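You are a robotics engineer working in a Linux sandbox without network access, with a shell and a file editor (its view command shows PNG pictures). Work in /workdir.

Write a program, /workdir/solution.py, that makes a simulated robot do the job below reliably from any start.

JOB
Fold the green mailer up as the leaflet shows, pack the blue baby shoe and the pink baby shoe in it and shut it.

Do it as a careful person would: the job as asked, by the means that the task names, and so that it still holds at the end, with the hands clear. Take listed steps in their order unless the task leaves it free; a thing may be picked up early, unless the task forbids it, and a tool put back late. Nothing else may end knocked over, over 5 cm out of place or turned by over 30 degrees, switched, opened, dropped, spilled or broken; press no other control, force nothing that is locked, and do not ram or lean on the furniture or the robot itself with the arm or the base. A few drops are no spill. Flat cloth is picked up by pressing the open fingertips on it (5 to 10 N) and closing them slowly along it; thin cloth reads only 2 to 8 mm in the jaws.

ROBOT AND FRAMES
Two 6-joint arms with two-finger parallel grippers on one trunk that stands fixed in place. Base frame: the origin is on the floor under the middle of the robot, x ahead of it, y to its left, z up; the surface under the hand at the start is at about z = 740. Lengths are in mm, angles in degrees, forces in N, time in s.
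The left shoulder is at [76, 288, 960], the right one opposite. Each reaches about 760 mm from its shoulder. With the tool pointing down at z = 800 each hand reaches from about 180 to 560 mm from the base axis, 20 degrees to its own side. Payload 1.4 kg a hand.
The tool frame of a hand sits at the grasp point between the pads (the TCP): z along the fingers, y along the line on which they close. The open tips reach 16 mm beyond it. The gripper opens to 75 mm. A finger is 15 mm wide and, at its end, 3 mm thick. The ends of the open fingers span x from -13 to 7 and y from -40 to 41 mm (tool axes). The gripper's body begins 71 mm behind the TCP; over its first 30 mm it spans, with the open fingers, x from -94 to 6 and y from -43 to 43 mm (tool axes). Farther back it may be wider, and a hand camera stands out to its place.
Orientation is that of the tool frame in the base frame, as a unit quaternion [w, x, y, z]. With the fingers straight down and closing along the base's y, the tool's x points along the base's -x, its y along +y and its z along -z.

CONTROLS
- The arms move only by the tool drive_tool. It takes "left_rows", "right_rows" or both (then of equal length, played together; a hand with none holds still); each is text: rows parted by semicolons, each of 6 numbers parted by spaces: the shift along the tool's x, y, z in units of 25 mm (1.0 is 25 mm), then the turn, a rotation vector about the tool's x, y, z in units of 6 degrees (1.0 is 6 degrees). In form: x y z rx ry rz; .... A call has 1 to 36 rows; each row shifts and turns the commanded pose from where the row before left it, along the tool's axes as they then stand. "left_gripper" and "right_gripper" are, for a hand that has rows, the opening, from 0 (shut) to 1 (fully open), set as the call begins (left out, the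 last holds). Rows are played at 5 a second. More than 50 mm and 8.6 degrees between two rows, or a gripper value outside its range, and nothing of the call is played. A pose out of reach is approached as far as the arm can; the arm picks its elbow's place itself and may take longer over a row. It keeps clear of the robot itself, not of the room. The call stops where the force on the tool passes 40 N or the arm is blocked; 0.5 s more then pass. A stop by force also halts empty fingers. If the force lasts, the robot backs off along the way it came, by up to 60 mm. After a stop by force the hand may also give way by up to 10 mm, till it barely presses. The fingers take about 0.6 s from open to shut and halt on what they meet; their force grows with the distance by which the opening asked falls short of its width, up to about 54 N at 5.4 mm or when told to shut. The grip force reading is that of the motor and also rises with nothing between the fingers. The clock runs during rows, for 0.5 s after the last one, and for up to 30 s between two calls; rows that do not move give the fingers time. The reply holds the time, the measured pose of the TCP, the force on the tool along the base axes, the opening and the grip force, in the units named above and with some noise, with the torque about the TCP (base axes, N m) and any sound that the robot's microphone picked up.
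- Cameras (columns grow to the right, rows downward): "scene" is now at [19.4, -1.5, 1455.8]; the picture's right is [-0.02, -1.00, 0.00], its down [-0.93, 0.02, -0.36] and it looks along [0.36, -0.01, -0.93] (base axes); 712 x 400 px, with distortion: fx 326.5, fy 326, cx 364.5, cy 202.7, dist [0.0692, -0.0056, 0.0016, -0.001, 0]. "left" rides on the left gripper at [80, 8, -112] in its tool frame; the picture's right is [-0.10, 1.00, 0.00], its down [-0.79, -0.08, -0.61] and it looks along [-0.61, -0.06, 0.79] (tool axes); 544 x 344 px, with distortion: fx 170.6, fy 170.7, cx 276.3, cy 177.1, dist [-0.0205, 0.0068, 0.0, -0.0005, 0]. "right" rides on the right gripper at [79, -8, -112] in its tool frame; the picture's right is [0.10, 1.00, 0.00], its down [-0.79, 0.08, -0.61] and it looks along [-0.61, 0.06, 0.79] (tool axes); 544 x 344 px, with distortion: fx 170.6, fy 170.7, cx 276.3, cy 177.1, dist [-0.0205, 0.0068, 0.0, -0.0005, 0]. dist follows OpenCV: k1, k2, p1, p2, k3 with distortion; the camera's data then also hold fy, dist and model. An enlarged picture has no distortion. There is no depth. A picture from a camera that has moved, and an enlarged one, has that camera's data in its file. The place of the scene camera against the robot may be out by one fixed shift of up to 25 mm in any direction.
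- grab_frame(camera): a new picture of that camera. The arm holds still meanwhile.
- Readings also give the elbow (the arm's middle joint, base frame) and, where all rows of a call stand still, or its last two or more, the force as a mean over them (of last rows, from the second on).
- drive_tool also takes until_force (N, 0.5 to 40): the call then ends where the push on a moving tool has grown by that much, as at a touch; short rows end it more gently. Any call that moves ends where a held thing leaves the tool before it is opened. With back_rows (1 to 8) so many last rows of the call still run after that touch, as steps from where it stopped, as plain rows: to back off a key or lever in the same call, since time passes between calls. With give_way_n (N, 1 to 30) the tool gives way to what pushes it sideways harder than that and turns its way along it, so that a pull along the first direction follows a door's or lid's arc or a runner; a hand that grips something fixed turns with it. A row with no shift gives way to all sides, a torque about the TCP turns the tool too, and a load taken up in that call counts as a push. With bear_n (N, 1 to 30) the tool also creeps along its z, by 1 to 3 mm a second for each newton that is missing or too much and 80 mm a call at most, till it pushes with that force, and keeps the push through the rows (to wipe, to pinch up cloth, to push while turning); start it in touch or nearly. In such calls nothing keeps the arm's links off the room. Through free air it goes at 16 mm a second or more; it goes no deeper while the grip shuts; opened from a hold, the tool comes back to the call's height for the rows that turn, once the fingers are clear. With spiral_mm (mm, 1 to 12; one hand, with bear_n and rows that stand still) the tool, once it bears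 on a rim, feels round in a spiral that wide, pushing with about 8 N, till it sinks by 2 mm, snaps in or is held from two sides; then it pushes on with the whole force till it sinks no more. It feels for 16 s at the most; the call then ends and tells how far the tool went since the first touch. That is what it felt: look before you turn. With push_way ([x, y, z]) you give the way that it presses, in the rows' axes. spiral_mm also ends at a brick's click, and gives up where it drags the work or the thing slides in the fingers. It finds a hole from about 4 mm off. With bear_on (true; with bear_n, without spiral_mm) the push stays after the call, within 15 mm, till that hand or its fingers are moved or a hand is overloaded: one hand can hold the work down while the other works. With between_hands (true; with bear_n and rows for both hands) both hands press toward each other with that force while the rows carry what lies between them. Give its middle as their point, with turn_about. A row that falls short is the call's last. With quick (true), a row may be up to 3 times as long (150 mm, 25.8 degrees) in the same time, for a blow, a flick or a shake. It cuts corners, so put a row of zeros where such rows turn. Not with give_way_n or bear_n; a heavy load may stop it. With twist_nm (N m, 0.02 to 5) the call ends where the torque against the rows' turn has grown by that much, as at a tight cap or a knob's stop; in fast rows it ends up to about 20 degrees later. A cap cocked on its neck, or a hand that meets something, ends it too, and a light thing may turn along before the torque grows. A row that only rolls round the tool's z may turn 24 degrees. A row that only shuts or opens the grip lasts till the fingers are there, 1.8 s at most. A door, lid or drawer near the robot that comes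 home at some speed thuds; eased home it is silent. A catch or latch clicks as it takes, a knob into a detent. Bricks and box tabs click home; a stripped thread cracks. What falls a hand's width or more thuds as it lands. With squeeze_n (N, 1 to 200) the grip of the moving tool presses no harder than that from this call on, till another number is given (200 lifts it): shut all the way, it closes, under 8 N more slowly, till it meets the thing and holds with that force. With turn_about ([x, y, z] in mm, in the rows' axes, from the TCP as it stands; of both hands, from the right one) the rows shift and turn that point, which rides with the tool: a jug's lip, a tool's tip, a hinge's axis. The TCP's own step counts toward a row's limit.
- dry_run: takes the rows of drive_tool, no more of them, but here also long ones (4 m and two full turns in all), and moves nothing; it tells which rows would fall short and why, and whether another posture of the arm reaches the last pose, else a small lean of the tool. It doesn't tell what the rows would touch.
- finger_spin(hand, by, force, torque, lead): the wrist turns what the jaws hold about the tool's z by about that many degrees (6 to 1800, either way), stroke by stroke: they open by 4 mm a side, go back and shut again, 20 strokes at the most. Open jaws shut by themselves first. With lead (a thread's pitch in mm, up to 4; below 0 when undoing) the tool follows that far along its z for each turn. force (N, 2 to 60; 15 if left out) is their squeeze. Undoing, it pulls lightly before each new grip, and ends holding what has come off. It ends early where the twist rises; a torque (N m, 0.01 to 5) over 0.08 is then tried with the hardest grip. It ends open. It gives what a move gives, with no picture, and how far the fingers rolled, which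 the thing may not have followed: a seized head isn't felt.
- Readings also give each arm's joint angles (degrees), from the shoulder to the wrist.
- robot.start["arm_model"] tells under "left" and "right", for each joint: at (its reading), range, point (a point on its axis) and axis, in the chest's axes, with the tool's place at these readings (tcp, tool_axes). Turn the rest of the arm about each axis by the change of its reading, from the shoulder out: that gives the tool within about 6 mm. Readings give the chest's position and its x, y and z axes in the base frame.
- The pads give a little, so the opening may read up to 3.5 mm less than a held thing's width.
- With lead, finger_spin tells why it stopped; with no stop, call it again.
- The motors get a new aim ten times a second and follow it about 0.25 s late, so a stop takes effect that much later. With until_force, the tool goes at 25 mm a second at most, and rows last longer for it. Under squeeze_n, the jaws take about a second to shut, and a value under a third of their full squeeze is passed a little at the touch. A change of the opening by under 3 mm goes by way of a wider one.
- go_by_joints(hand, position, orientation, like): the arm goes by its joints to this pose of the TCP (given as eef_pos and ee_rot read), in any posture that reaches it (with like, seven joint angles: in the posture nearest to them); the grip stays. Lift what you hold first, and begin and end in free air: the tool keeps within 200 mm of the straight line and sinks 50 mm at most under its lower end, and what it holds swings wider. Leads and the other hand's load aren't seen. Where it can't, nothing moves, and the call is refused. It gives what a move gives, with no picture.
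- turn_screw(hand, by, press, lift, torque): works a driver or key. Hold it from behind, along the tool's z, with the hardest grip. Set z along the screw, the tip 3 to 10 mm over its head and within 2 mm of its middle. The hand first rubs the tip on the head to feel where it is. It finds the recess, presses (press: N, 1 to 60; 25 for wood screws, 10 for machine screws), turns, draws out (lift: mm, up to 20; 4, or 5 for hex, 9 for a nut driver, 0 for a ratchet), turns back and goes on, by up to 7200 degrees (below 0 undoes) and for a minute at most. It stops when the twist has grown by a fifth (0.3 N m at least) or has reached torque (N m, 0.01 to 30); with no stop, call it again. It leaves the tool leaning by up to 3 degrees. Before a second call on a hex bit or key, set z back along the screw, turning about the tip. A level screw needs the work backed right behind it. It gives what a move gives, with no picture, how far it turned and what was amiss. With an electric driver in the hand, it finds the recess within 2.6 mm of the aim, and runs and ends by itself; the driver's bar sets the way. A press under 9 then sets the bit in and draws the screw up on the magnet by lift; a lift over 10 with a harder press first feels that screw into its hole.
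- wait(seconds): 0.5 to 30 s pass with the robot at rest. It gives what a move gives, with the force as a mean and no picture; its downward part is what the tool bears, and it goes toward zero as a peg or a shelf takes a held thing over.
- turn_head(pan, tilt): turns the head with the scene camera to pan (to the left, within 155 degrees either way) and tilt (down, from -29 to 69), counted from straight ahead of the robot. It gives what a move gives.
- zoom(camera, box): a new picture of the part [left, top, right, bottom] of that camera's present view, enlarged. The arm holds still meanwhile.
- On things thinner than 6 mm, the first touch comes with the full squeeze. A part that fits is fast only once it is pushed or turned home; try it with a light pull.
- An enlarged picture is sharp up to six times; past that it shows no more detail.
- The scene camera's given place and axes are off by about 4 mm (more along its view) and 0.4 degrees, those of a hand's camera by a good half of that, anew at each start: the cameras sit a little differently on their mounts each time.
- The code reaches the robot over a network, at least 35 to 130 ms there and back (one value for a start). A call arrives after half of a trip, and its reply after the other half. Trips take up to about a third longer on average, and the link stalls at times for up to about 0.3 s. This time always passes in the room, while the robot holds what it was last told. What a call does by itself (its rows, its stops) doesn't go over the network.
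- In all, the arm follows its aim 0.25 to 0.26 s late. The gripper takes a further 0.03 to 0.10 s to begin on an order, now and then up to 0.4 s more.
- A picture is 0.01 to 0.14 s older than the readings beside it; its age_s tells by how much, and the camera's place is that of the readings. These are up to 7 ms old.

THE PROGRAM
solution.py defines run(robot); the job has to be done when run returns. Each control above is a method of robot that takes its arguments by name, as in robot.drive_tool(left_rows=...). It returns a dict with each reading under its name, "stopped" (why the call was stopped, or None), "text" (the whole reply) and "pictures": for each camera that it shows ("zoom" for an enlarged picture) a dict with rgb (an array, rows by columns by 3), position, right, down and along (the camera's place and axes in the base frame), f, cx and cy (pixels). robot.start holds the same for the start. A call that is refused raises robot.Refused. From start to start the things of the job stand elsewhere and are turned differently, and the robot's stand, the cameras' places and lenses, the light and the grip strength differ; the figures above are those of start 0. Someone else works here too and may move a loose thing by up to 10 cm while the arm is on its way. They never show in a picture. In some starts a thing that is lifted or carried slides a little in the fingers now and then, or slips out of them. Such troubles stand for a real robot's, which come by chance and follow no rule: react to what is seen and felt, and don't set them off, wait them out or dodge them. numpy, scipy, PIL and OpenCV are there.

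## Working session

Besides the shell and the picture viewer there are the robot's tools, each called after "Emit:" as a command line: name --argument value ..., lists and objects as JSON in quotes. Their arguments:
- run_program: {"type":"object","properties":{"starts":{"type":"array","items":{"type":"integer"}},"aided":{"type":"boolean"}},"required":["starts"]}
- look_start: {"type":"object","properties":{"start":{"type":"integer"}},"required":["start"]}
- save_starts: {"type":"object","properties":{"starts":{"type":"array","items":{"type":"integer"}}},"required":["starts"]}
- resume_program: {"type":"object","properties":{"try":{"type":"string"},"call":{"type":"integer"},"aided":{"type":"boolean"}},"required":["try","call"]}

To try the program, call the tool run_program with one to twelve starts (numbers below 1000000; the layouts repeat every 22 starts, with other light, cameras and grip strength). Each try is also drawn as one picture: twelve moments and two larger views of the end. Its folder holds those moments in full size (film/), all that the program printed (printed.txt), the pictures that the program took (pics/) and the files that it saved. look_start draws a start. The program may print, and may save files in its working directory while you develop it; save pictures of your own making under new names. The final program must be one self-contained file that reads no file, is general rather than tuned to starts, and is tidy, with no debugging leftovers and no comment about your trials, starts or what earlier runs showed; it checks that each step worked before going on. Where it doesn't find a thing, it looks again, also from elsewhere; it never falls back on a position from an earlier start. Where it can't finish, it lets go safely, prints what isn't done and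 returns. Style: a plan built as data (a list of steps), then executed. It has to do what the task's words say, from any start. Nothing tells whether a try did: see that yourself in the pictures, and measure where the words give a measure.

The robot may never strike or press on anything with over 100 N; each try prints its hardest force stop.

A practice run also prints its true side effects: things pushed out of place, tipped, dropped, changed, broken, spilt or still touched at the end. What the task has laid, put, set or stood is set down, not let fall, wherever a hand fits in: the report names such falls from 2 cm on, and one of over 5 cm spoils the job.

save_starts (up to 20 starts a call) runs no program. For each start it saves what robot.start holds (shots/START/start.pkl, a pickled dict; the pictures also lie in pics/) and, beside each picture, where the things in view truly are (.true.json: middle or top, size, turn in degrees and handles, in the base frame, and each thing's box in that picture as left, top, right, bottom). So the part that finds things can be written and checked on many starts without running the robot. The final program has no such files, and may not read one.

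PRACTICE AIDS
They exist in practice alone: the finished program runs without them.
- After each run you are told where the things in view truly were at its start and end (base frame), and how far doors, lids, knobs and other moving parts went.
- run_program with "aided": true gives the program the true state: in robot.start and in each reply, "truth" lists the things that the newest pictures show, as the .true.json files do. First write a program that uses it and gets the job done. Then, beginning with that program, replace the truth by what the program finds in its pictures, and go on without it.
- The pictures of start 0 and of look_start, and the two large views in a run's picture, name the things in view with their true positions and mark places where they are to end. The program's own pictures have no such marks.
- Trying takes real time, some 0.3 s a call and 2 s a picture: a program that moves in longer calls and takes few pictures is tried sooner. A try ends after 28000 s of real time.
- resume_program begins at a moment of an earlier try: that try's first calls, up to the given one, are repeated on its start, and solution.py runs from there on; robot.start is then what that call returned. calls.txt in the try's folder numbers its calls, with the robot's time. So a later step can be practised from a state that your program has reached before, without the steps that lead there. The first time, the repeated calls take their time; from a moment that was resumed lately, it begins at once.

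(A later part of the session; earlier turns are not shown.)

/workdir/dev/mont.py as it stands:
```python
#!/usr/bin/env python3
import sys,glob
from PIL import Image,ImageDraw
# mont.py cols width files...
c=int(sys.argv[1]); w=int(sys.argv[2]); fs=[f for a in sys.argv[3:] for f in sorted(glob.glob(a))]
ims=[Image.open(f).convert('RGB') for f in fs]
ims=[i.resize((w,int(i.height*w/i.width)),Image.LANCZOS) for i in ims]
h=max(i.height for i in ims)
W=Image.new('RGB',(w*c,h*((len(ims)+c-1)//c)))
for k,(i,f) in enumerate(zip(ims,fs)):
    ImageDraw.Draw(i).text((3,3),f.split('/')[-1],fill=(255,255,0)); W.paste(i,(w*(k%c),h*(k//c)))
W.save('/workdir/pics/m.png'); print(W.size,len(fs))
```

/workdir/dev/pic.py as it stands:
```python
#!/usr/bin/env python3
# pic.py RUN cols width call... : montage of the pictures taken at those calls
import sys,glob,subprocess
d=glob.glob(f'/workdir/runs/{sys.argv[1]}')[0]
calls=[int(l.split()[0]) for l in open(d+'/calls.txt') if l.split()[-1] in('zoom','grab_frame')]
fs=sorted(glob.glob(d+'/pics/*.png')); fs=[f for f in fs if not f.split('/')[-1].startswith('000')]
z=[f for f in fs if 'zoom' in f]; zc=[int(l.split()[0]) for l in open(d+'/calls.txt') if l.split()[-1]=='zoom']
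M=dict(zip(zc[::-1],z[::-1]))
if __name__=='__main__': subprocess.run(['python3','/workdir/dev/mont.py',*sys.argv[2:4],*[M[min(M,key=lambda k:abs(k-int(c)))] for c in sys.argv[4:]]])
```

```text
truly, at the start (base frame, mm): green mailer middle [413.0, 106.0, 741.0], turned -52.0 degrees; blue baby shoe middle [447.0, 395.0, 768.0], turned 67.0 degrees; green mailer inside top [416.0, 108.0, 743.0], turned -52.0 degrees; pink baby shoe middle [417.0, -343.0, 768.0], turned -26.0 degrees; green mailer left outer wall middle [335.0, 203.0, 741.0], turned to 0.0 degrees (shut 90.0, open 0.0); yellow duster middle [305.0, -550.0, 757.0]; green mailer left wall top middle [310.0, 235.0, 741.0], turned to 0.0 degrees (shut 90.0, open 0.0); green mailer left inner wall middle [286.0, 265.0, 741.0], turned to 0.0 degrees (shut 90.0, open 0.0); green mailer left front ear middle [264.0, 133.0, 741.0], turned to -0.0 degrees (shut 90.0, open 0.0); green mailer left back ear middle [420.0, 256.0, 741.0], turned to 0.0 degrees (shut 90.0, open 0.0); green mailer front wall middle [334.0, 43.0, 741.0], turned to 0.0 degrees (shut 90.0, open 0.0); green mailer back wall middle [492.0, 168.0, 741.0], turned to -0.0 degrees (shut 90.0, open 0.0); green mailer left lid wing middle [504.0, 312.0, 741.0], turned to 0.0 degrees (shut 90.0, open 0.0); green mailer lid middle [569.0, 230.0, 741.0], turned to -0.0 degrees (shut 90.0, open 0.0); leaflet middle [633.0, -352.0, 873.0], turned -82.0 degrees; green mailer right outer wall middle [491.0, 8.0, 741.0], turned to 0.0 degrees (shut 90.0, open 0.0)
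truly, at the end (base frame, mm): green mailer middle [395.0, 96.0, 741.0], turned -90.0 degrees; blue baby shoe middle [421.0, 90.0, 771.0], turned -89.0 degrees; green mailer inside top [399.0, 96.0, 743.0], turned -90.0 degrees; pink baby shoe middle [371.0, 98.0, 771.0], turned 90.0 degrees; yellow duster middle [305.0, -550.0, 757.0]; green mailer left wall top middle [395.0, 181.0, 815.0], turned to 79.2 degrees (shut 90.0, open 0.0); green mailer left front ear middle [358.0, 181.0, 778.0], turned to 89.6 degrees (shut 90.0, open 0.0); green mailer left outer wall middle [395.0, 185.0, 778.0], turned to 89.7 degrees (shut 90.0, open 0.0); green mailer left inner wall middle [395.0, 178.0, 780.0], turned to 100.2 degrees (shut 90.0, open 0.0); green mailer left lid wing middle [402.0, 172.0, 785.0], turned to 91.8 degrees (shut 90.0, open 0.0); green mailer left back ear middle [432.0, 181.0, 778.0], turned to 89.6 degrees (shut 90.0, open 0.0); green mailer front wall middle [329.0, 96.0, 778.0], turned to 86.5 degrees (shut 90.0, open 0.0); green mailer tuck flap middle [337.0, 96.0, 777.0], turned to 83.5 degrees (shut 90.0, open 0.0); leaflet middle [637.0, -349.0, 873.0], turned -83.0 degrees; green mailer lid middle [402.0, 96.0, 812.0], turned to 95.6 degrees (shut 90.0, open 0.0); green mailer back wall middle [462.0, 97.0, 778.0], turned to 86.5 degrees (shut 90.0, open 0.0)
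truly, parts that move: green mailer left outer wall turns from 90 (shut) to 0 (open) degrees: 0 at the start, -0.1 to 90.5 on the way, 89.7 at the end; green mailer left wall top turns from 90 (shut) to 0 (open) degrees: 0 at the start, -0.3 to 82.3 on the way, 79.2 at the end; green mailer left inner wall turns from 90 (shut) to 0 (open) degrees: 0 at the start, 0 to 136.8 on the way, 100.2 at the end; green mailer left front ear turns from 90 (shut) to 0 (open) degrees: -0 at the start, -19.6 to 159.9 on the way, 89.6 at the end; green mailer left back ear turns from 90 (shut) to 0 (open) degrees: 0 at the start, -18.6 to 144.4 on the way, 89.6 at the end; green mailer front wall turns from 90 (shut) to 0 (open) degrees: 0 at the start, 0 to 145.1 on the way, 86.5 at the end; green mailer back wall turns from 90 (shut) to 0 (open) degrees: -0 at the start, -0 to 144.4 on the way, 86.5 at the end; green mailer left lid wing turns from 90 (shut) to 0 (open) degrees: 0 at the start, -6.7 to 154 on the way, 91.8 at the end
Trouble in the step 'lift the edge of the front flap': it measures front 5 degrees.
Trouble in the step 'pack the blue shoe': the fingers shut beside the blue shoe.

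start 141: the program ran to its end; ended at 1215 s after 624 calls; force stops 0; side effects: none; picture: runs/097_start141/film.png
truly, at the start (base frame, mm): green mailer middle [436.0, 136.0, 741.0], turned -122.0 degrees; blue baby shoe middle [297.0, 466.0, 768.0], turned -146.0 degrees; green mailer inside top [440.0, 134.0, 743.0], turned -122.0 degrees; pink baby shoe middle [372.0, -291.0, 768.0], turned 63.0 degrees; green mailer right inner wall middle [330.0, -38.0, 741.0], turned to 0.0 degrees (shut 90.0, open 0.0); green mailer front wall middle [351.0, 189.0, 741.0], turned to 0.0 degrees (shut 90.0, open 0.0); green mailer right wall top middle [350.0, -4.0, 741.0], turned to 0.0 degrees (shut 90.0, open 0.0); green mailer left front ear middle [412.0, 285.0, 741.0], turned to -0.0 degrees (shut 90.0, open 0.0); green mailer right outer wall middle [371.0, 30.0, 741.0], turned to 0.0 degrees (shut 90.0, open 0.0); green mailer right front ear middle [292.0, 91.0, 741.0], turned to -0.0 degrees (shut 90.0, open 0.0); green mailer left outer wall middle [502.0, 243.0, 741.0], turned to 0.0 degrees (shut 90.0, open 0.0); green mailer right back ear middle [461.0, -13.0, 741.0], turned to 0.0 degrees (shut 90.0, open 0.0); green mailer left wall top middle [523.0, 277.0, 741.0], turned to 0.0 degrees (shut 90.0, open 0.0); green mailer left inner wall middle [543.0, 310.0, 741.0], turned to 0.0 degrees (shut 90.0, open 0.0); green mailer back wall middle [522.0, 83.0, 741.0], turned to -0.0 degrees (shut 90.0, open 0.0); green mailer left back ear middle [581.0, 181.0, 741.0], turned to 0.0 degrees (shut 90.0, open 0.0)
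truly, at the end (base frame, mm): green mailer middle [396.0, 91.0, 741.0], turned -90.0 degrees; blue baby shoe middle [421.0, 86.0, 771.0], turned 90.0 degrees; green mailer inside top [400.0, 91.0, 743.0], turned -90.0 degrees; pink baby shoe middle [369.0, 88.0, 771.0], turned 89.0 degrees; yellow duster middle [305.0, -550.0, 757.0]; green mailer left wall top middle [396.0, 176.0, 815.0], turned to 78.6 degrees (shut 90.0, open 0.0); green mailer left front ear middle [359.0, 176.0, 778.0], turned to 89.6 degrees (shut 90.0, open 0.0); green mailer left outer wall middle [396.0, 180.0, 778.0], turned to 89.7 degrees (shut 90.0, open 0.0); green mailer left inner wall middle [396.0, 172.0, 780.0], turned to 100.7 degrees (shut 90.0, open 0.0); green mailer left lid wing middle [400.0, 167.0, 785.0], turned to 92.9 degrees (shut 90.0, open 0.0); green mailer left back ear middle [432.0, 176.0, 777.0], turned to 89.6 degrees (shut 90.0, open 0.0); green mailer front wall middle [331.0, 91.0, 778.0], turned to 87.5 degrees (shut 90.0, open 0.0); green mailer tuck flap middle [336.0, 91.0, 777.0], turned to 85.9 degrees (shut 90.0, open 0.0); green mailer lid middle [400.0, 91.0, 812.0], turned to 93.5 degrees (shut 90.0, open 0.0); leaflet middle [658.0, -313.0, 873.0], turned -76.0 degrees; green mailer back wall middle [461.0, 91.0, 778.0], turned to 88.6 degrees (shut 90.0, open 0.0)
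truly, parts that move: green mailer right inner wall turns from 90 (shut) to 0 (open) degrees: 0 at the start, -0.1 to 137.5 on the way, 103.9 at the end; green mailer front wall turns from 90 (shut) to 0 (open) degrees: 0 at the start, 0 to 146.5 on the way, 87.5 at the end; green mailer right wall top turns from 90 (shut) to 0 (open) degrees: 0 at the start, -0.2 to 80.2 on the way, 75.4 at the end; green mailer left front ear turns from 90 (shut) to 0 (open) degrees: -0 at the start, -23.5 to 155.9 on the way, 89.6 at the end; green mailer right outer wall turns from 90 (shut) to 0 (open) degrees: 0 at the start, -0.1 to 90.4 on the way, 89.8 at the end; green mailer right front ear turns from 90 (shut) to 0 (open) degrees: -0 at the start, -23.5 to 158.6 on the way, 89.6 at the end; green mailer left outer wall turns from 90 (shut) to 0 (open) degrees: 0 at the start, -0.1 to 90.4 on the way, 89.7 at the end; green mailer right back ear turns from 90 (shut) to 0 (open) degrees: 0 at the start, -18.5 to 147.2 on the way, 89.6 at the end
Trouble in the step 'lift the edge of the front flap': it measures front 9 degrees.

start 142: the program ran to its end; ended at 574 s after 335 calls; force stops 0; side effects: none; picture: runs/097_start142/film.png
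truly, at the start (base frame, mm): green mailer middle [354.0, 1.0, 741.0], turned -72.0 degrees; blue baby shoe middle [371.0, 321.0, 768.0], turned -153.0 degrees; green mailer inside top [358.0, 2.0, 743.0], turned -72.0 degrees; pink baby shoe middle [318.0, -359.0, 768.0], turned -20.0 degrees; green mailer left outer wall middle [316.0, 120.0, 741.0], turned to 0.0 degrees (shut 90.0, open 0.0); green mailer left wall top middle [304.0, 158.0, 741.0], turned to 0.0 degrees (shut 90.0, open 0.0); green mailer left front ear middle [225.0, 79.0, 741.0], turned to -0.0 degrees (shut 90.0, open 0.0); green mailer left inner wall middle [292.0, 195.0, 741.0], turned to 0.0 degrees (shut 90.0, open 0.0); green mailer right front ear middle [293.0, -138.0, 741.0], turned to -0.0 degrees (shut 90.0, open 0.0); green mailer left back ear middle [414.0, 139.0, 741.0], turned to 0.0 degrees (shut 90.0, open 0.0); green mailer right outer wall middle [391.0, -119.0, 741.0], turned to 0.0 degrees (shut 90.0, open 0.0); green mailer right wall top middle [403.0, -157.0, 741.0], turned to 0.0 degrees (shut 90.0, open 0.0); green mailer front wall middle [258.0, -29.0, 741.0], turned to 0.0 degrees (shut 90.0, open 0.0); green mailer back wall middle [450.0, 31.0, 741.0], turned to -0.0 degrees (shut 90.0, open 0.0); green mailer right inner wall middle [415.0, -194.0, 741.0], turned to 0.0 degrees (shut 90.0, open 0.0); green mailer left lid wing middle [513.0, 160.0, 741.0], turned to 0.0 degrees (shut 90.0, open 0.0)
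truly, at the end (base frame, mm): green mailer middle [406.0, 16.0, 742.0], turned -91.0 degrees; blue baby shoe middle [370.0, 426.0, 768.0], turned 180.0 degrees; green mailer inside top [410.0, 16.0, 743.0], turned -91.0 degrees; pink baby shoe middle [281.0, -397.0, 768.0], turned -1.0 degrees; yellow duster middle [355.0, -550.0, 757.0]; green mailer left inner wall middle [411.0, 218.0, 753.0], turned to 18.5 degrees (shut 90.0, open 0.0); green mailer right inner wall middle [401.0, -187.0, 750.0], turned to 13.0 degrees (shut 90.0, open 0.0); green mailer left wall top middle [410.0, 181.0, 742.0], turned to -0.1 degrees (shut 90.0, open 0.0); green mailer left front ear middle [315.0, 132.0, 761.0], turned to 0.0 degrees (shut 90.0, open 0.0); green mailer right wall top middle [402.0, -149.0, 742.0], turned to -0.0 degrees (shut 90.0, open 0.0); green mailer right front ear middle [310.0, -96.0, 761.0], turned to 0.0 degrees (shut 90.0, open 0.0); green mailer left outer wall middle [409.0, 141.0, 742.0], turned to 0.0 degrees (shut 90.0, open 0.0); green mailer right outer wall middle [403.0, -109.0, 742.0], turned to 0.0 degrees (shut 90.0, open 0.0)
truly, parts that move: green mailer left outer wall turns from 90 (shut) to 0 (open) degrees: 0 at the start, 0 to 0 on the way, 0 at the end; green mailer left wall top turns from 90 (shut) to 0 (open) degrees: 0 at the start, -0.1 to 13 on the way, -0.1 at the end; green mailer left front ear turns from 90 (shut) to 0 (open) degrees: -0 at the start, -0 to 0.1 on the way, 0 at the end; green mailer left inner wall turns from 90 (shut) to 0 (open) degrees: 0 at the start, 0 to 43 on the way, 18.5 at the end; green mailer right front ear turns from 90 (shut) to 0 (open) degrees: -0 at the start, -0 to -0 on the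 way, 0 at the end; green mailer left back ear turns from 90 (shut) to 0 (open) degrees: 0 at the start, 0 to 0.1 on the way, 0.1 at the end; green mailer right outer wall turns from 90 (shut) to 0 (open) degrees: 0 at the start, 0 to 0.2 on the way, 0 at the end; green mailer right wall top turns from 90 (shut) to 0 (open) degrees: 0 at the start, -0.2 to 13.9 on the way, -0 at the end
Trouble in the step 'lift the edge of the left inner flap': it measures left inner 2 degrees.
Trouble in the step 'lift the edge of the front flap': it measures front 6 degrees.
Trouble in the step 'lift the back wall': it measures back 4 degrees.
Trouble in the step 'lift the back wall': it measures back 3 degrees.
Trouble in the step 'lift the back wall': it measures back 3 degrees.
Trouble in the step 'lift the back wall': it measures back 3 degrees.
Trouble in the step 'lift the back wall': it measures back 3 degrees.
Not done: lift the back wall; fold the back wall up; fold the front wall up; fold the left front ear in; fold the right front ear in; fold the right wall over the ears until it clicks; fold the left wall over the ears until it clicks; pack the blue shoe; pack the pink shoe; fold the left wing; fold the right wing; fold the tuck; shut the lid with its tuck inside.

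start 143: the program ran to its end; ended at 1243 s after 629 calls; force stops 0; side effects: none; picture: runs/097_start143/film.png
truly, at the start (base frame, mm): green mailer middle [498.0, -157.0, 741.0], turned 18.0 degrees; blue baby shoe middle [412.0, 362.0, 768.0], turned -112.0 degrees; green mailer inside top [497.0, -154.0, 743.0], turned 18.0 degrees; pink baby shoe middle [400.0, -449.0, 768.0], turned 103.0 degrees; green mailer left inner wall middle [304.0, -220.0, 741.0], turned to 0.0 degrees (shut 90.0, open 0.0); green mailer left wall top middle [341.0, -208.0, 741.0], turned to 0.0 degrees (shut 90.0, open 0.0); green mailer left outer wall middle [379.0, -196.0, 741.0], turned to -0.0 degrees (shut 90.0, open 0.0); green mailer left front ear middle [420.0, -287.0, 741.0], turned to -0.0 degrees (shut 90.0, open 0.0); green mailer left back ear middle [359.0, -98.0, 741.0], turned to 0.0 degrees (shut 90.0, open 0.0); green mailer front wall middle [529.0, -253.0, 741.0], turned to 0.0 degrees (shut 90.0, open 0.0); green mailer back wall middle [467.0, -62.0, 741.0], turned to -0.0 degrees (shut 90.0, open 0.0); green mailer left lid wing middle [337.0, 1.0, 741.0], turned to 0.0 degrees (shut 90.0, open 0.0); green mailer lid middle [437.0, 33.0, 741.0], turned to -0.0 degrees (shut 90.0, open 0.0); green mailer tuck flap middle [408.0, 123.0, 741.0], turned to -0.0 degrees (shut 90.0, open 0.0); green mailer right front ear middle [637.0, -217.0, 741.0], turned to -0.0 degrees (shut 90.0, open 0.0); green mailer right outer wall middle [617.0, -119.0, 741.0], turned to 0.0 degrees (shut 90.0, open 0.0)
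truly, at the end (base frame, mm): green mailer middle [404.0, 14.0, 741.0], turned -91.0 degrees; blue baby shoe middle [428.0, 12.0, 771.0], turned 93.0 degrees; green mailer inside top [408.0, 14.0, 743.0], turned -91.0 degrees; yellow duster middle [455.0, -600.0, 757.0]; green mailer left wall top middle [405.0, 99.0, 815.0], turned to 77.2 degrees (shut 90.0, open 0.0); green mailer left front ear middle [369.0, 100.0, 777.0], turned to 89.6 degrees (shut 90.0, open 0.0); green mailer left outer wall middle [405.0, 103.0, 778.0], turned to 89.7 degrees (shut 90.0, open 0.0); green mailer left inner wall middle [405.0, 96.0, 780.0], turned to 102.1 degrees (shut 90.0, open 0.0); green mailer right wall top middle [404.0, -71.0, 815.0], turned to 75.6 degrees (shut 90.0, open 0.0); green mailer left lid wing middle [406.0, 90.0, 785.0], turned to 92.1 degrees (shut 90.0, open 0.0); green mailer right front ear middle [368.0, -71.0, 777.0], turned to 89.6 degrees (shut 90.0, open 0.0); green mailer left back ear middle [439.0, 99.0, 776.0], turned to 89.6 degrees (shut 90.0, open 0.0); green mailer right outer wall middle [403.0, -74.0, 778.0], turned to 89.8 degrees (shut 90.0, open 0.0); green mailer right inner wall middle [404.0, -67.0, 780.0], turned to 103.7 degrees (shut 90.0, open 0.0); green mailer right lid wing middle [404.0, -61.0, 785.0], turned to 93.9 degrees (shut 90.0, open 0.0)
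truly, parts that move: green mailer left inner wall turns from 90 (shut) to 0 (open) degrees: 0 at the start, 0 to 137.2 on the way, 102.1 at the end; green mailer left wall top turns from 90 (shut) to 0 (open) degrees: 0 at the start, -0.3 to 80.2 on the way, 77.2 at the end; green mailer left outer wall turns from 90 (shut) to 0 (open) degrees: -0 at the start, -0.1 to 90.4 on the way, 89.7 at the end; green mailer left front ear turns from 90 (shut) to 0 (open) degrees: -0 at the start, -27.8 to 158.8 on the way, 89.6 at the end; green mailer left back ear turns from 90 (shut) to 0 (open) degrees: 0 at the start, -15.8 to 148.6 on the way, 89.6 at the end; green mailer front wall turns from 90 (shut) to 0 (open) degrees: 0 at the start, 0 to 148.3 on the way, 88.6 at the end; green mailer back wall turns from 90 (shut) to 0 (open) degrees: -0 at the start, -0.1 to 143.4 on the way, 91 at the end; green mailer left lid wing turns from 90 (shut) to 0 (open) degrees: 0 at the start, -11 to 154.5 on the way, 92.1 at the end
```

```bash
cd /workdir/dev; sed -n 328,394p p6.py; cat d1.py; ls ../runs/097_start132 ../runs/097_start132/film; tail -60 ../runs/097_start132/calls.txt | cut -c1-100 | head -45
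```

```text
            self.look()

    # ------------------------------------------------------------ folding the box

    def pry(self, arm, flap):
        """Works a fingertip under the edge of a flat flap and lifts it so far that its crease keeps it ajar."""
        hands, (edge, out, length, axes, top, push, pace) = self.hands, flap
        arm.work_with(finger(axes, 60, out))
        hands.travel(arm, Way(edge + 30 * out + 90 * Z, axes), edge + 12 * out + 30 * Z, opening=60)
        edge = edge + hands.touch(arm, edge + 9 * out) * Z
        hands.move(arm, edge + 9 * out + 2 * Z, edge + 6 * out + Z, pace=3)
        down = 0
        for gap, inward, bearing in (5, 0, 5), (-2, 4, 5), (-2, 5, 4), (-2, 3 + push / 2, 14), *[(-2, push, 15)] * 2:
            down += 0.8 * (bearing - arm.force[2])
            hands.move(arm, Way(edge + gap * out, None, -inward * out - down * Z), pace=3, rest=1)
        crease = edge - length * out
        pushes = (0, 10, 20, 45), (push, max(push, 10), max(push, 10), 10)
        hands.move(arm, *[Way(crease + (length - 2) * ray(out, a), None, -np.interp(a, *pushes) * ray(out, a))
                          for a in steps(0, top, 0.6 * pace)], pace=pace)
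        clear = crease + (length + 25) * ray(out, top)
        hands.move(arm, crease + (length + 3) * ray(out, top), clear, clear + vec(50, 0, 25))

    def lift_back(self, arm):
        """Slips one finger under the wing and swings the lid and the back wall up."""
        def swing(angle):
            return Way(vec(114 - min(0.3 * angle, 6), 63.7, 0) + 146 * ray(V, angle), turn(-axes[:, 2], angle / 2) @ axes)

        hands, axes = self.hands, tool(62, 152, -118)
        arm.work_with(finger(axes, FULL_OPENING, -Z))
        hands.travel(arm, Way(vec(170, 150, 120), axes), opening=FULL_OPENING)
        hands.move(arm, vec(155, 210, 25), pace=15, rest=2)
        floor = hands.touch(arm, vec(152, 210, 2)) + 2
        hands.move(arm, vec(152, 210, floor), vec(132, 210, floor), vec(114, 210, floor + 3), pace=8, rest=1)
        hands.move(arm, *map(swing, steps(5, 95, 6)), pace=15, rest=1)
        hands.move(arm, *map(swing, steps(95, 45, 6)), swing(45).at - 70 * axes[:, 2], pace=15)

    def bend(self, arm, swing, first, top, last, pace):
        """Bends a crease far past square and dwells there, since card springs back by two fifths."""
        self.hands.move(arm, *map(swing, steps(first, top, 7)), pace=pace, rest=1)
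        self.hands.wait(10)
        self.hands.move(arm, *map(swing, steps(top, last, 7)), pace=pace)

    def fold_back(self, arm):
        def swing(angle):
            def ramp(angles, values):
                return np.interp(angle, angles, values)
            at = vec(ramp((80, 110), (100, 55)), 63.7, 0) + ramp((110, 140), (146, 73)) * ray(V, angle) + 7 * ray(V, angle - 90)
            return Way(at, tool(ramp((85, 130), (68, 35)), ramp((60, 90), (160, 178)), ramp((60, 90), (-110, -92))))

        first = min(self.mailer.folds["back"], 80) - 12
        self.hands.travel(arm, vec(200, 0, 150), Way(swing(first).at + 70 * U, swing(first).axes), opening=0)
        self.bend(arm, swing, first, 160, 80, pace=15)
        self.hands.move(arm, Way(swing(80).at + 65 * U, tool(55, 160, -110)))

    def fold_front(self, arm):
        def swing(angle):
            low = max(0, 1 - angle / 60)
            at = vec(30, -63.7, 1.3 - 11 * low) + (58 + 12 * low) * ray(-V, angle) + 4 * ray(-V, angle - 90)
            return Way(at, tool(np.interp(angle, (30, 120), (16, 3)), 90, 0), 3 * ray(-V, angle + 90) - 2 * low * ray(-V, angle))

        first = min(self.mailer.folds["front"], 75)
        start = swing(first)
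        self.hands.travel(arm, vec(180, 0, 160), Way(vec(130, -125, 120), tool(8, 90, 0)), start.at + vec(0, -15, 45),
                          start.at - 15 * V, opening=0)
        self.bend(arm, swing, first, 160, 75, pace=12)
        self.hands.move(arm, swing(75).at + 50 * Z, vec(160, -100, 130))



# ---- dev hooks
import pickle, io, base64, zlib, traceback, time
np.set_printoptions(precision=1, suppress=True, linewidth=200)
class Tap:
    def __init__(s, robot, n=0): s.r=robot; s.n=n; s.start=robot.start; s.Refused=robot.Refused; s.t=0; s.truth={t['name']:t for t in robot.start.get('truth',[])}; s.fresh=set()
    def __getattr__(s,name):
        f=getattr(s.r,name)
        def call(**k):
            r=f(**k); s.n+=1; s.t=r.get('time',s.t)
            if r.get('truth') and r.get('pictures'): s.truth.update({t['name']:t for t in r['truth']}); s.fresh={t['name'] for t in r['truth']}
            return r
        return call
class Pk(pickle.Pickler):
    def persistent_id(s,o):
        if isinstance(o,Tap): return 'robot'
        if isinstance(o,np.ndarray) and o.size>50000 and o.dtype==np.float32: return 'None'
        if isinstance(o,type) and globals().get(o.__name__) is o and not o.__module__.startswith(('numpy','scipy')): return o.__name__
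        if callable(o) and getattr(o,'__qualname__','').startswith('Job.'): return o.__qualname__
def ck(job,name):
    with open(f'ck_{name}_{job.robot.n}.pkl','wb') as f: Pk(f).dump(job)
def unck(robot):
    tap=Tap(robot,RESUME[1])
    class Up(pickle.Unpickler):
        def persistent_load(s,k): return tap if k=='robot' else eval(k)
    job=Up(io.BytesIO(zlib.decompress(base64.b64decode(RESUME[2])))).load()
    job.__dict__.setdefault('place',blank_at(job.route[-1]) if job.route is not None else Mailer(*HOME,-90))
    job.packed=set(job.packed); job.__dict__.setdefault('filled',0)
    for a,h in job.holds.items(): job.holds[a]=next(s.hold for st in PLAN for s in st if s.hold and repr(s.hold)==repr(h))
    return job
def short(n):
    n=n.replace('green mailer ','').replace(' wall','').replace('lid wing','wing')
    return 'tuck' if 'tuck' in n else n
def abbr(n):
    w=n.split(); return ''.join(x[0].upper() for x in w[:-1])+w[-1][:3]
def log(*a):
    with open('log.txt','a') as f: print(*a,file=f)
def state(job,watch=()):
    m=job.mailer; T=job.robot.truth; t=T.get('green mailer'); s='[%d %.0fs]'%(job.robot.n,job.robot.t)
    if m: s+=' %.0f,%.0f,%.0f'%(m.x,m.y,m.yaw)
    if m and t: s+=' d(%.0f,%.0f,%.0f)'%(m.x-t['centre'][0],m.y-t['centre'][1],wrap(m.yaw-t['yaw']))+(' tilt%s'%t['tilt'] if t.get('tilt') else '')
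    true={short(k):v['now'] for k,v in T.items() if 'now' in v}; last=job.__dict__.setdefault('dev_last',{})
    for n in (m.folds if m else ()):
        pair=(m.folds[n],true.get(n,m.folds[n]))
        if np.abs(np.subtract(pair,last.get(n,(0,0)))).max()>2.5: last[n]=pair; s+=' %s=%.0f/%.0f'%(abbr(n),*pair)
    return s
def st(job,arm,say=''):
    h=job.hands; log('    [%d]'%job.robot.n,say,arm.name[0],'aim',h.aimed(arm),'err',h.where(arm)-h.aimed(arm),'F',h.felt(arm),'w%.0f'%arm.opening)
def peek(job,say=''):
    job.eyes.mailer_view(job.mailer); log('    peek',say,state(job))
def hook(cls,name,after=None,before=None):
    f=getattr(cls,name)
    def g(*a,**k):
        if before: before(*a,**k)
        r=f(*a,**k)
        if after: after(r,*a,**k)
        return r
    g.__qualname__=f.__qualname__+'_'; setattr(cls,name,g)
_carry_out=carry_out
def carry_out(job,step):
    n0=job.robot.n
    try: _carry_out(job,step)
    except Failed as e:
        log('  FAILED',step.name,'::',str(e)[:150],[f.name+':%d'%f.lineno for f in traceback.extract_tb(e.__traceback__)][2:-1],state(job))
        if not isinstance(e,FellShort):
            for a in job.hands.both: st(job,a)
            if job.mailer: peek(job)
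        raise
    if step.work[0].__name__!='centre' or job.robot.n>n0: log(step.name[:34],state(job))
_arm_errors=arm_errors
def arm_errors(arm,s,b):
    r=_arm_errors(arm,s,b); arm.dev_fit=np.array(r[1]); return r
hook(Arm,'allow_for',lambda r,a,e: log('  errors',e,'misfit',a.dev_fit))
hook(Room,'route',lambda r,s,b,g,sh: log('  front',s.front,'left',s.left,'route',r.round().tolist(),'gap',round(s.gap(s.swept(r))),[(x.colour,x.at[:2].round().tolist(),round(x.heading)) for x in sh]))
hook(Job,'stroke',lambda r,j,g: log('  stroke',g,pose_of(j.mailer)))
hook(Job,'pick_up',lambda r,j,a,c: (log('  picked',r.at,round(r.heading),j.robot.truth.get(c+' baby shoe',{}).get('centre')),st(j,a)))
hook(Job,'set_down',lambda r,j,a,f: log('  set down',a.aim.at))
def run(robot):
    job=unck(robot) if RESUME else Job(Tap(robot))
    first=int(RESUME[0]) if RESUME else 0; DEVJOB.append(job)
    globals().get('prepare',lambda j:0)(job)
    for number,stage in list(enumerate(PLAN))[first:LAST]:
        if not run_stage(job,stage):
            print('gave up at',number)
            if not(KEEP_GOING and number>=15): break
        ck(job,number+1)
    else:
        if LAST is not None: return
    job.clear_hands()
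_take=Hands.take
def take(s,reply):
    _take(s,reply)
    fn=[f.name for f in traceback.extract_stack() if f.name in Job.__dict__ or f.name in('touch','press','settle','grip')]
    with open('trace.txt','a') as f:
        print(s.robot.n,'%.1f'%s.robot.t,'>'.join(fn[-2:]),*[f'| {a.name[0]} {s.aimed(a)} e{s.where(a)-s.aimed(a)} F{s.felt(a)} w{a.opening:.0f} q{a.angles.round().astype(int)}'.replace('[ ','[').replace('[ ','[') for a in s.both],reply.get('stopped') or '',' '.join(l for l in reply['text'].splitlines() if 'heard' in l),file=f)
Hands.take=take
_measure=measure
def measure(pic,m,doubts):
    t0=time.process_time(); r=_measure(pic,m,doubts)
    if doubts and DEVJOB:
        tap=DEVJOB[0].robot; true={short(k):v['now'] for k,v in tap.truth.items() if 'now' in v and k in tap.fresh}
        sh=dict(rgb=pic.rgb.astype(np.uint8),position=pic.eye,right=pic.axes[:,0],down=pic.axes[:,1],along=pic.axes[:,2],f=pic.focal[0],cx=pic.centre[0],cy=pic.centre[1])
        with open(f'look_{tap.n}.pkl','wb') as f: pickle.dump((sh,pic.wood,(m.x,m.y,m.yaw,m.folds),doubts,true,r.folds,time.process_time()-t0),f)
    return r
DEVJOB=[]; KEEP_GOING=False
../runs/097_start132:
calls.txt
film
film.png
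pics
printed.txt
solution.py

../runs/097_start132/film:
00_0s.png
01_35s.png
02_56s.png
03_84s.png
04_114s.png
05_143s.png
06_201s.png
07_250s.png
08_345s.png
09_481s.png
10_542s.png
11_614s.png
309 484.4 s drive_tool
310 485.4 s drive_tool
311 486.7 s drive_tool
312 488.1 s drive_tool
313 489.5 s drive_tool
314 491.6 s drive_tool
315 498.6 s drive_tool
316 502.2 s drive_tool
317 504.4 s drive_tool
318 505.2 s go_by_joints
319 505.2 s zoom
320 510.7 s drive_tool
321 513.3 s drive_tool
322 514.5 s drive_tool
323 515.4 s drive_tool
324 516.8 s drive_tool
325 518.2 s drive_tool
326 519.5 s drive_tool
327 520.9 s drive_tool
328 523.1 s drive_tool
329 530.1 s drive_tool
330 533.7 s drive_tool
331 536.0 s drive_tool
332 536.8 s go_by_joints
333 536.9 s zoom
334 541.9 s drive_tool
335 544.5 s drive_tool
336 545.7 s drive_tool
337 546.6 s drive_tool
338 548.0 s drive_tool
339 549.4 s drive_tool
340 550.7 s drive_tool
341 552.1 s drive_tool
342 554.3 s drive_tool
343 561.3 s drive_tool
344 564.9 s drive_tool
345 567.0 s drive_tool
346 567.8 s go_by_joints
347 567.9 s zoom
348 573.6 s drive_tool
349 576.2 s drive_tool
350 577.4 s drive_tool
351 578.4 s drive_tool
352 579.3 s drive_tool
353 580.7 s drive_tool
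```

View /workdir/runs/097_start132/film.png

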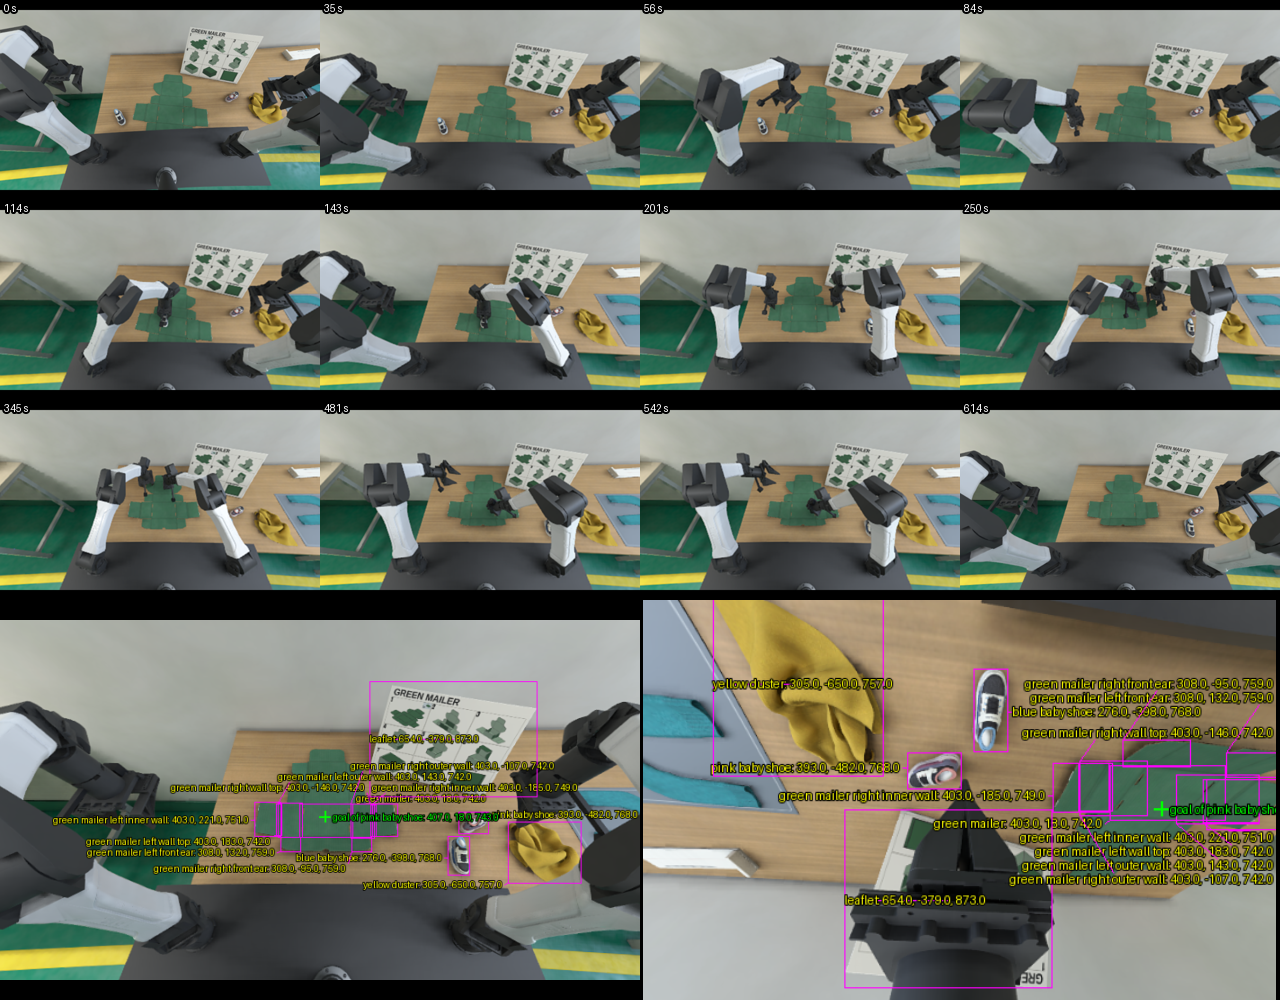

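```bash
cd /workdir/dev; for s in 132 142 135; do echo $s $(awk '$NF=="zoom"{printf "%s ",$1}' ../runs/097_start$s/calls.txt | tail -c 90); done; ./pic.py 097_start132 3 620 230 245 262 277 291 305; cp ../pics/m.png ../pics/m132.png
```

```text
132 73 77 95 118 126 134 142 151 169 177 195 213 221 240 249 267 285 292 306 319 333 347 361
142 50 52 53 57 75 98 107 114 119 137 145 163 181 189 207 215 233 251 258 273 288 301 314 328
135 9 107 116 124 132 140 145 164 173 191 199 217 226 244 262 269 282 290 299 308 317 326 335
(1860, 692) 6
```

View /workdir/pics/m132.png

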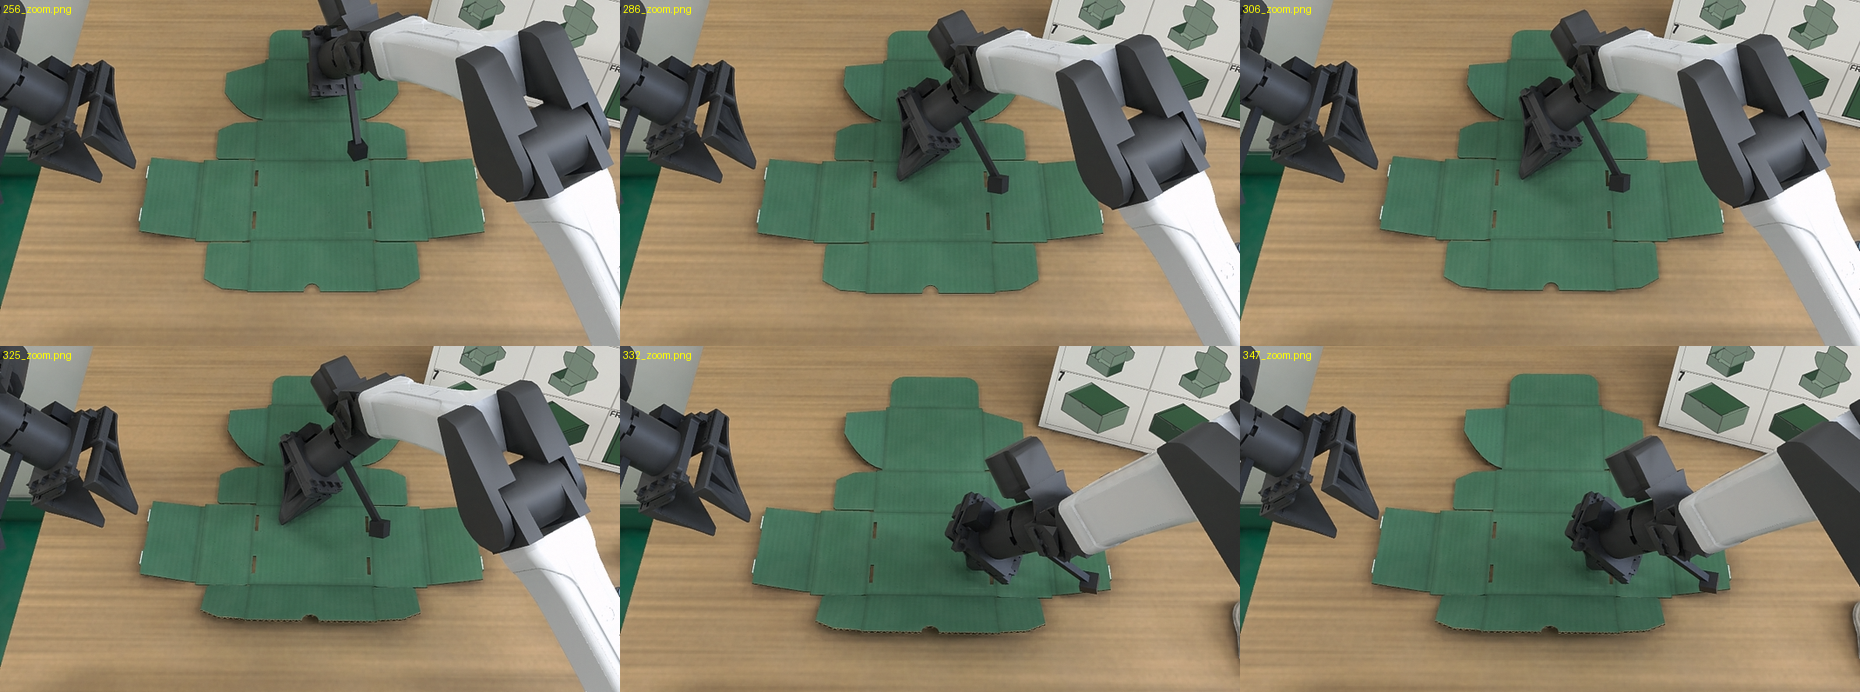

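```bash
cd /workdir/dev; ./pic.py 097_start142 3 620 207 258 273; cp ../pics/m.png ../pics/m142.png; ./pic.py 097_start135 3 620 269 282 290 299 308 335; cp ../pics/m.png ../pics/m135.png; nproc; for r in ../runs/09[56]_*; do echo $(basename $r) $(grep -h "edge of the left wing\|lift the back" $r/log.txt | grep -o "Lwin=[-0-9/]*\|bac=[-0-9/]*\|FAILED" | tr '\n' ' ') $(grep errors $r/log.txt | tail -1 | cut -c1-110); done
```

```text
(1860, 346) 3
(1860, 692) 6
2
095_start100 Lwin=16/17 bac=28/29 learn the left arm's errors [50 71s] 378,-34,-80 d(-8,3,-0)
095_start103 Lwin=16/16 bac=31/30 Lwin=5/16 learn the left arm's errors [50 70s] 452,-112,10 d(9,-4,-0)
095_start104 Lwin=12/13 bac=29/31 learn the left arm's errors [50 70s] 315,-50,-53 d(6,-11,1)
095_start106 Lwin=15/16 bac=29/30 Lwin=12/16 learn the left arm's errors [50 70s] 399,105,-63 d(-9,3,-1)
095_start108 Lwin=13/13 bac=29/30 learn the left arm's errors [50 73s] 423,89,-127 d(-11,10,0)
095_start88 Lwin=15/16 bac=28/29 learn the left arm's errors [50 72s] 276,-43,-98 d(-11,6,-0)
095_start89 Lwin=15/16 bac=28/30 learn the left arm's errors [50 70s] 428,177,-117 d(-5,15,0)
095_start93 Lwin=14/14 bac=29/30 learn the left arm's errors [50 67s] 386,53,-5 d(1,-4,0)
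095_start95 Lwin=15/16 FAILED bac=28/30 Lwin=12/16 learn the left arm's errors [50 68s] 397,159,-70 d(-10,-12,-0)
095_start97 Lwin=13/13 bac=26/28 learn the left arm's errors [50 68s] 419,139,-121 d(-17,3,1)
095_start98 Lwin=16/16 bac=30/30 Lwin=12/16 learn the left arm's errors [50 72s] 361,2,-72 d(7,1,-0)
095_start99 Lwin=16/16 bac=30/30 Lwin=9/16 learn the left arm's errors [50 72s] 500,-144,18 d(2,13,-0)
096_start111 Lwin=15/16 bac=29/30 learn the left arm's errors [50 70s] 438,156,-116 d(5,-6,1)
096_start112 Lwin=15/15 bac=29/29 learn the left arm's errors [50 68s] 509,200,171 d(2,-3,-0)
096_start113 Lwin=15/15 bac=29/30 learn the left arm's errors [50 72s] 486,-78,53 d(-2,-7,0)
096_start114 Lwin=14/15 bac=30/31 Lwin=25/15 learn the left arm's errors [50 69s] 344,-66,-54 d(2,-6,-0)
096_start116 Lwin=15/16 bac=29/29 Lwin=11/16 learn the left arm's errors [50 69s] 443,82,-155 d(0,8,0)
096_start118 Lwin=12/12 bac=29/29 learn the left arm's errors [50 72s] 403,109,-51 d(-10,4,1)
096_start123 Lwin=16/16 bac=29/29 Lwin=12/16 learn the left arm's errors [50 70s] 432,114,-76 d(6,-5,-0)
096_start124 Lwin=12/13 bac=29/30 learn the left arm's errors [50 71s] 494,-160,19 d(-8,0,-0)
096_start125 Lwin=14/14 bac=29/30 Lwin=8/14 learn the left arm's errors [50 68s] 446,-103,10 d(3,5,0)
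096_start127 Lwin=15/16 bac=30/30 learn the left arm's errors [50 68s] 490,48,129 d(4,4,0)
096_start129 Lwin=17/17 bac=29/29 Lwin=12/17 learn the left arm's errors [50 72s] 458,39,32 d(-1,11,-0)
096_start131 Lwin=15/15 bac=30/29 Lwin=25/15 learn the left arm's errors [50 71s] 360,76,-155 d(-2,6,0)
```

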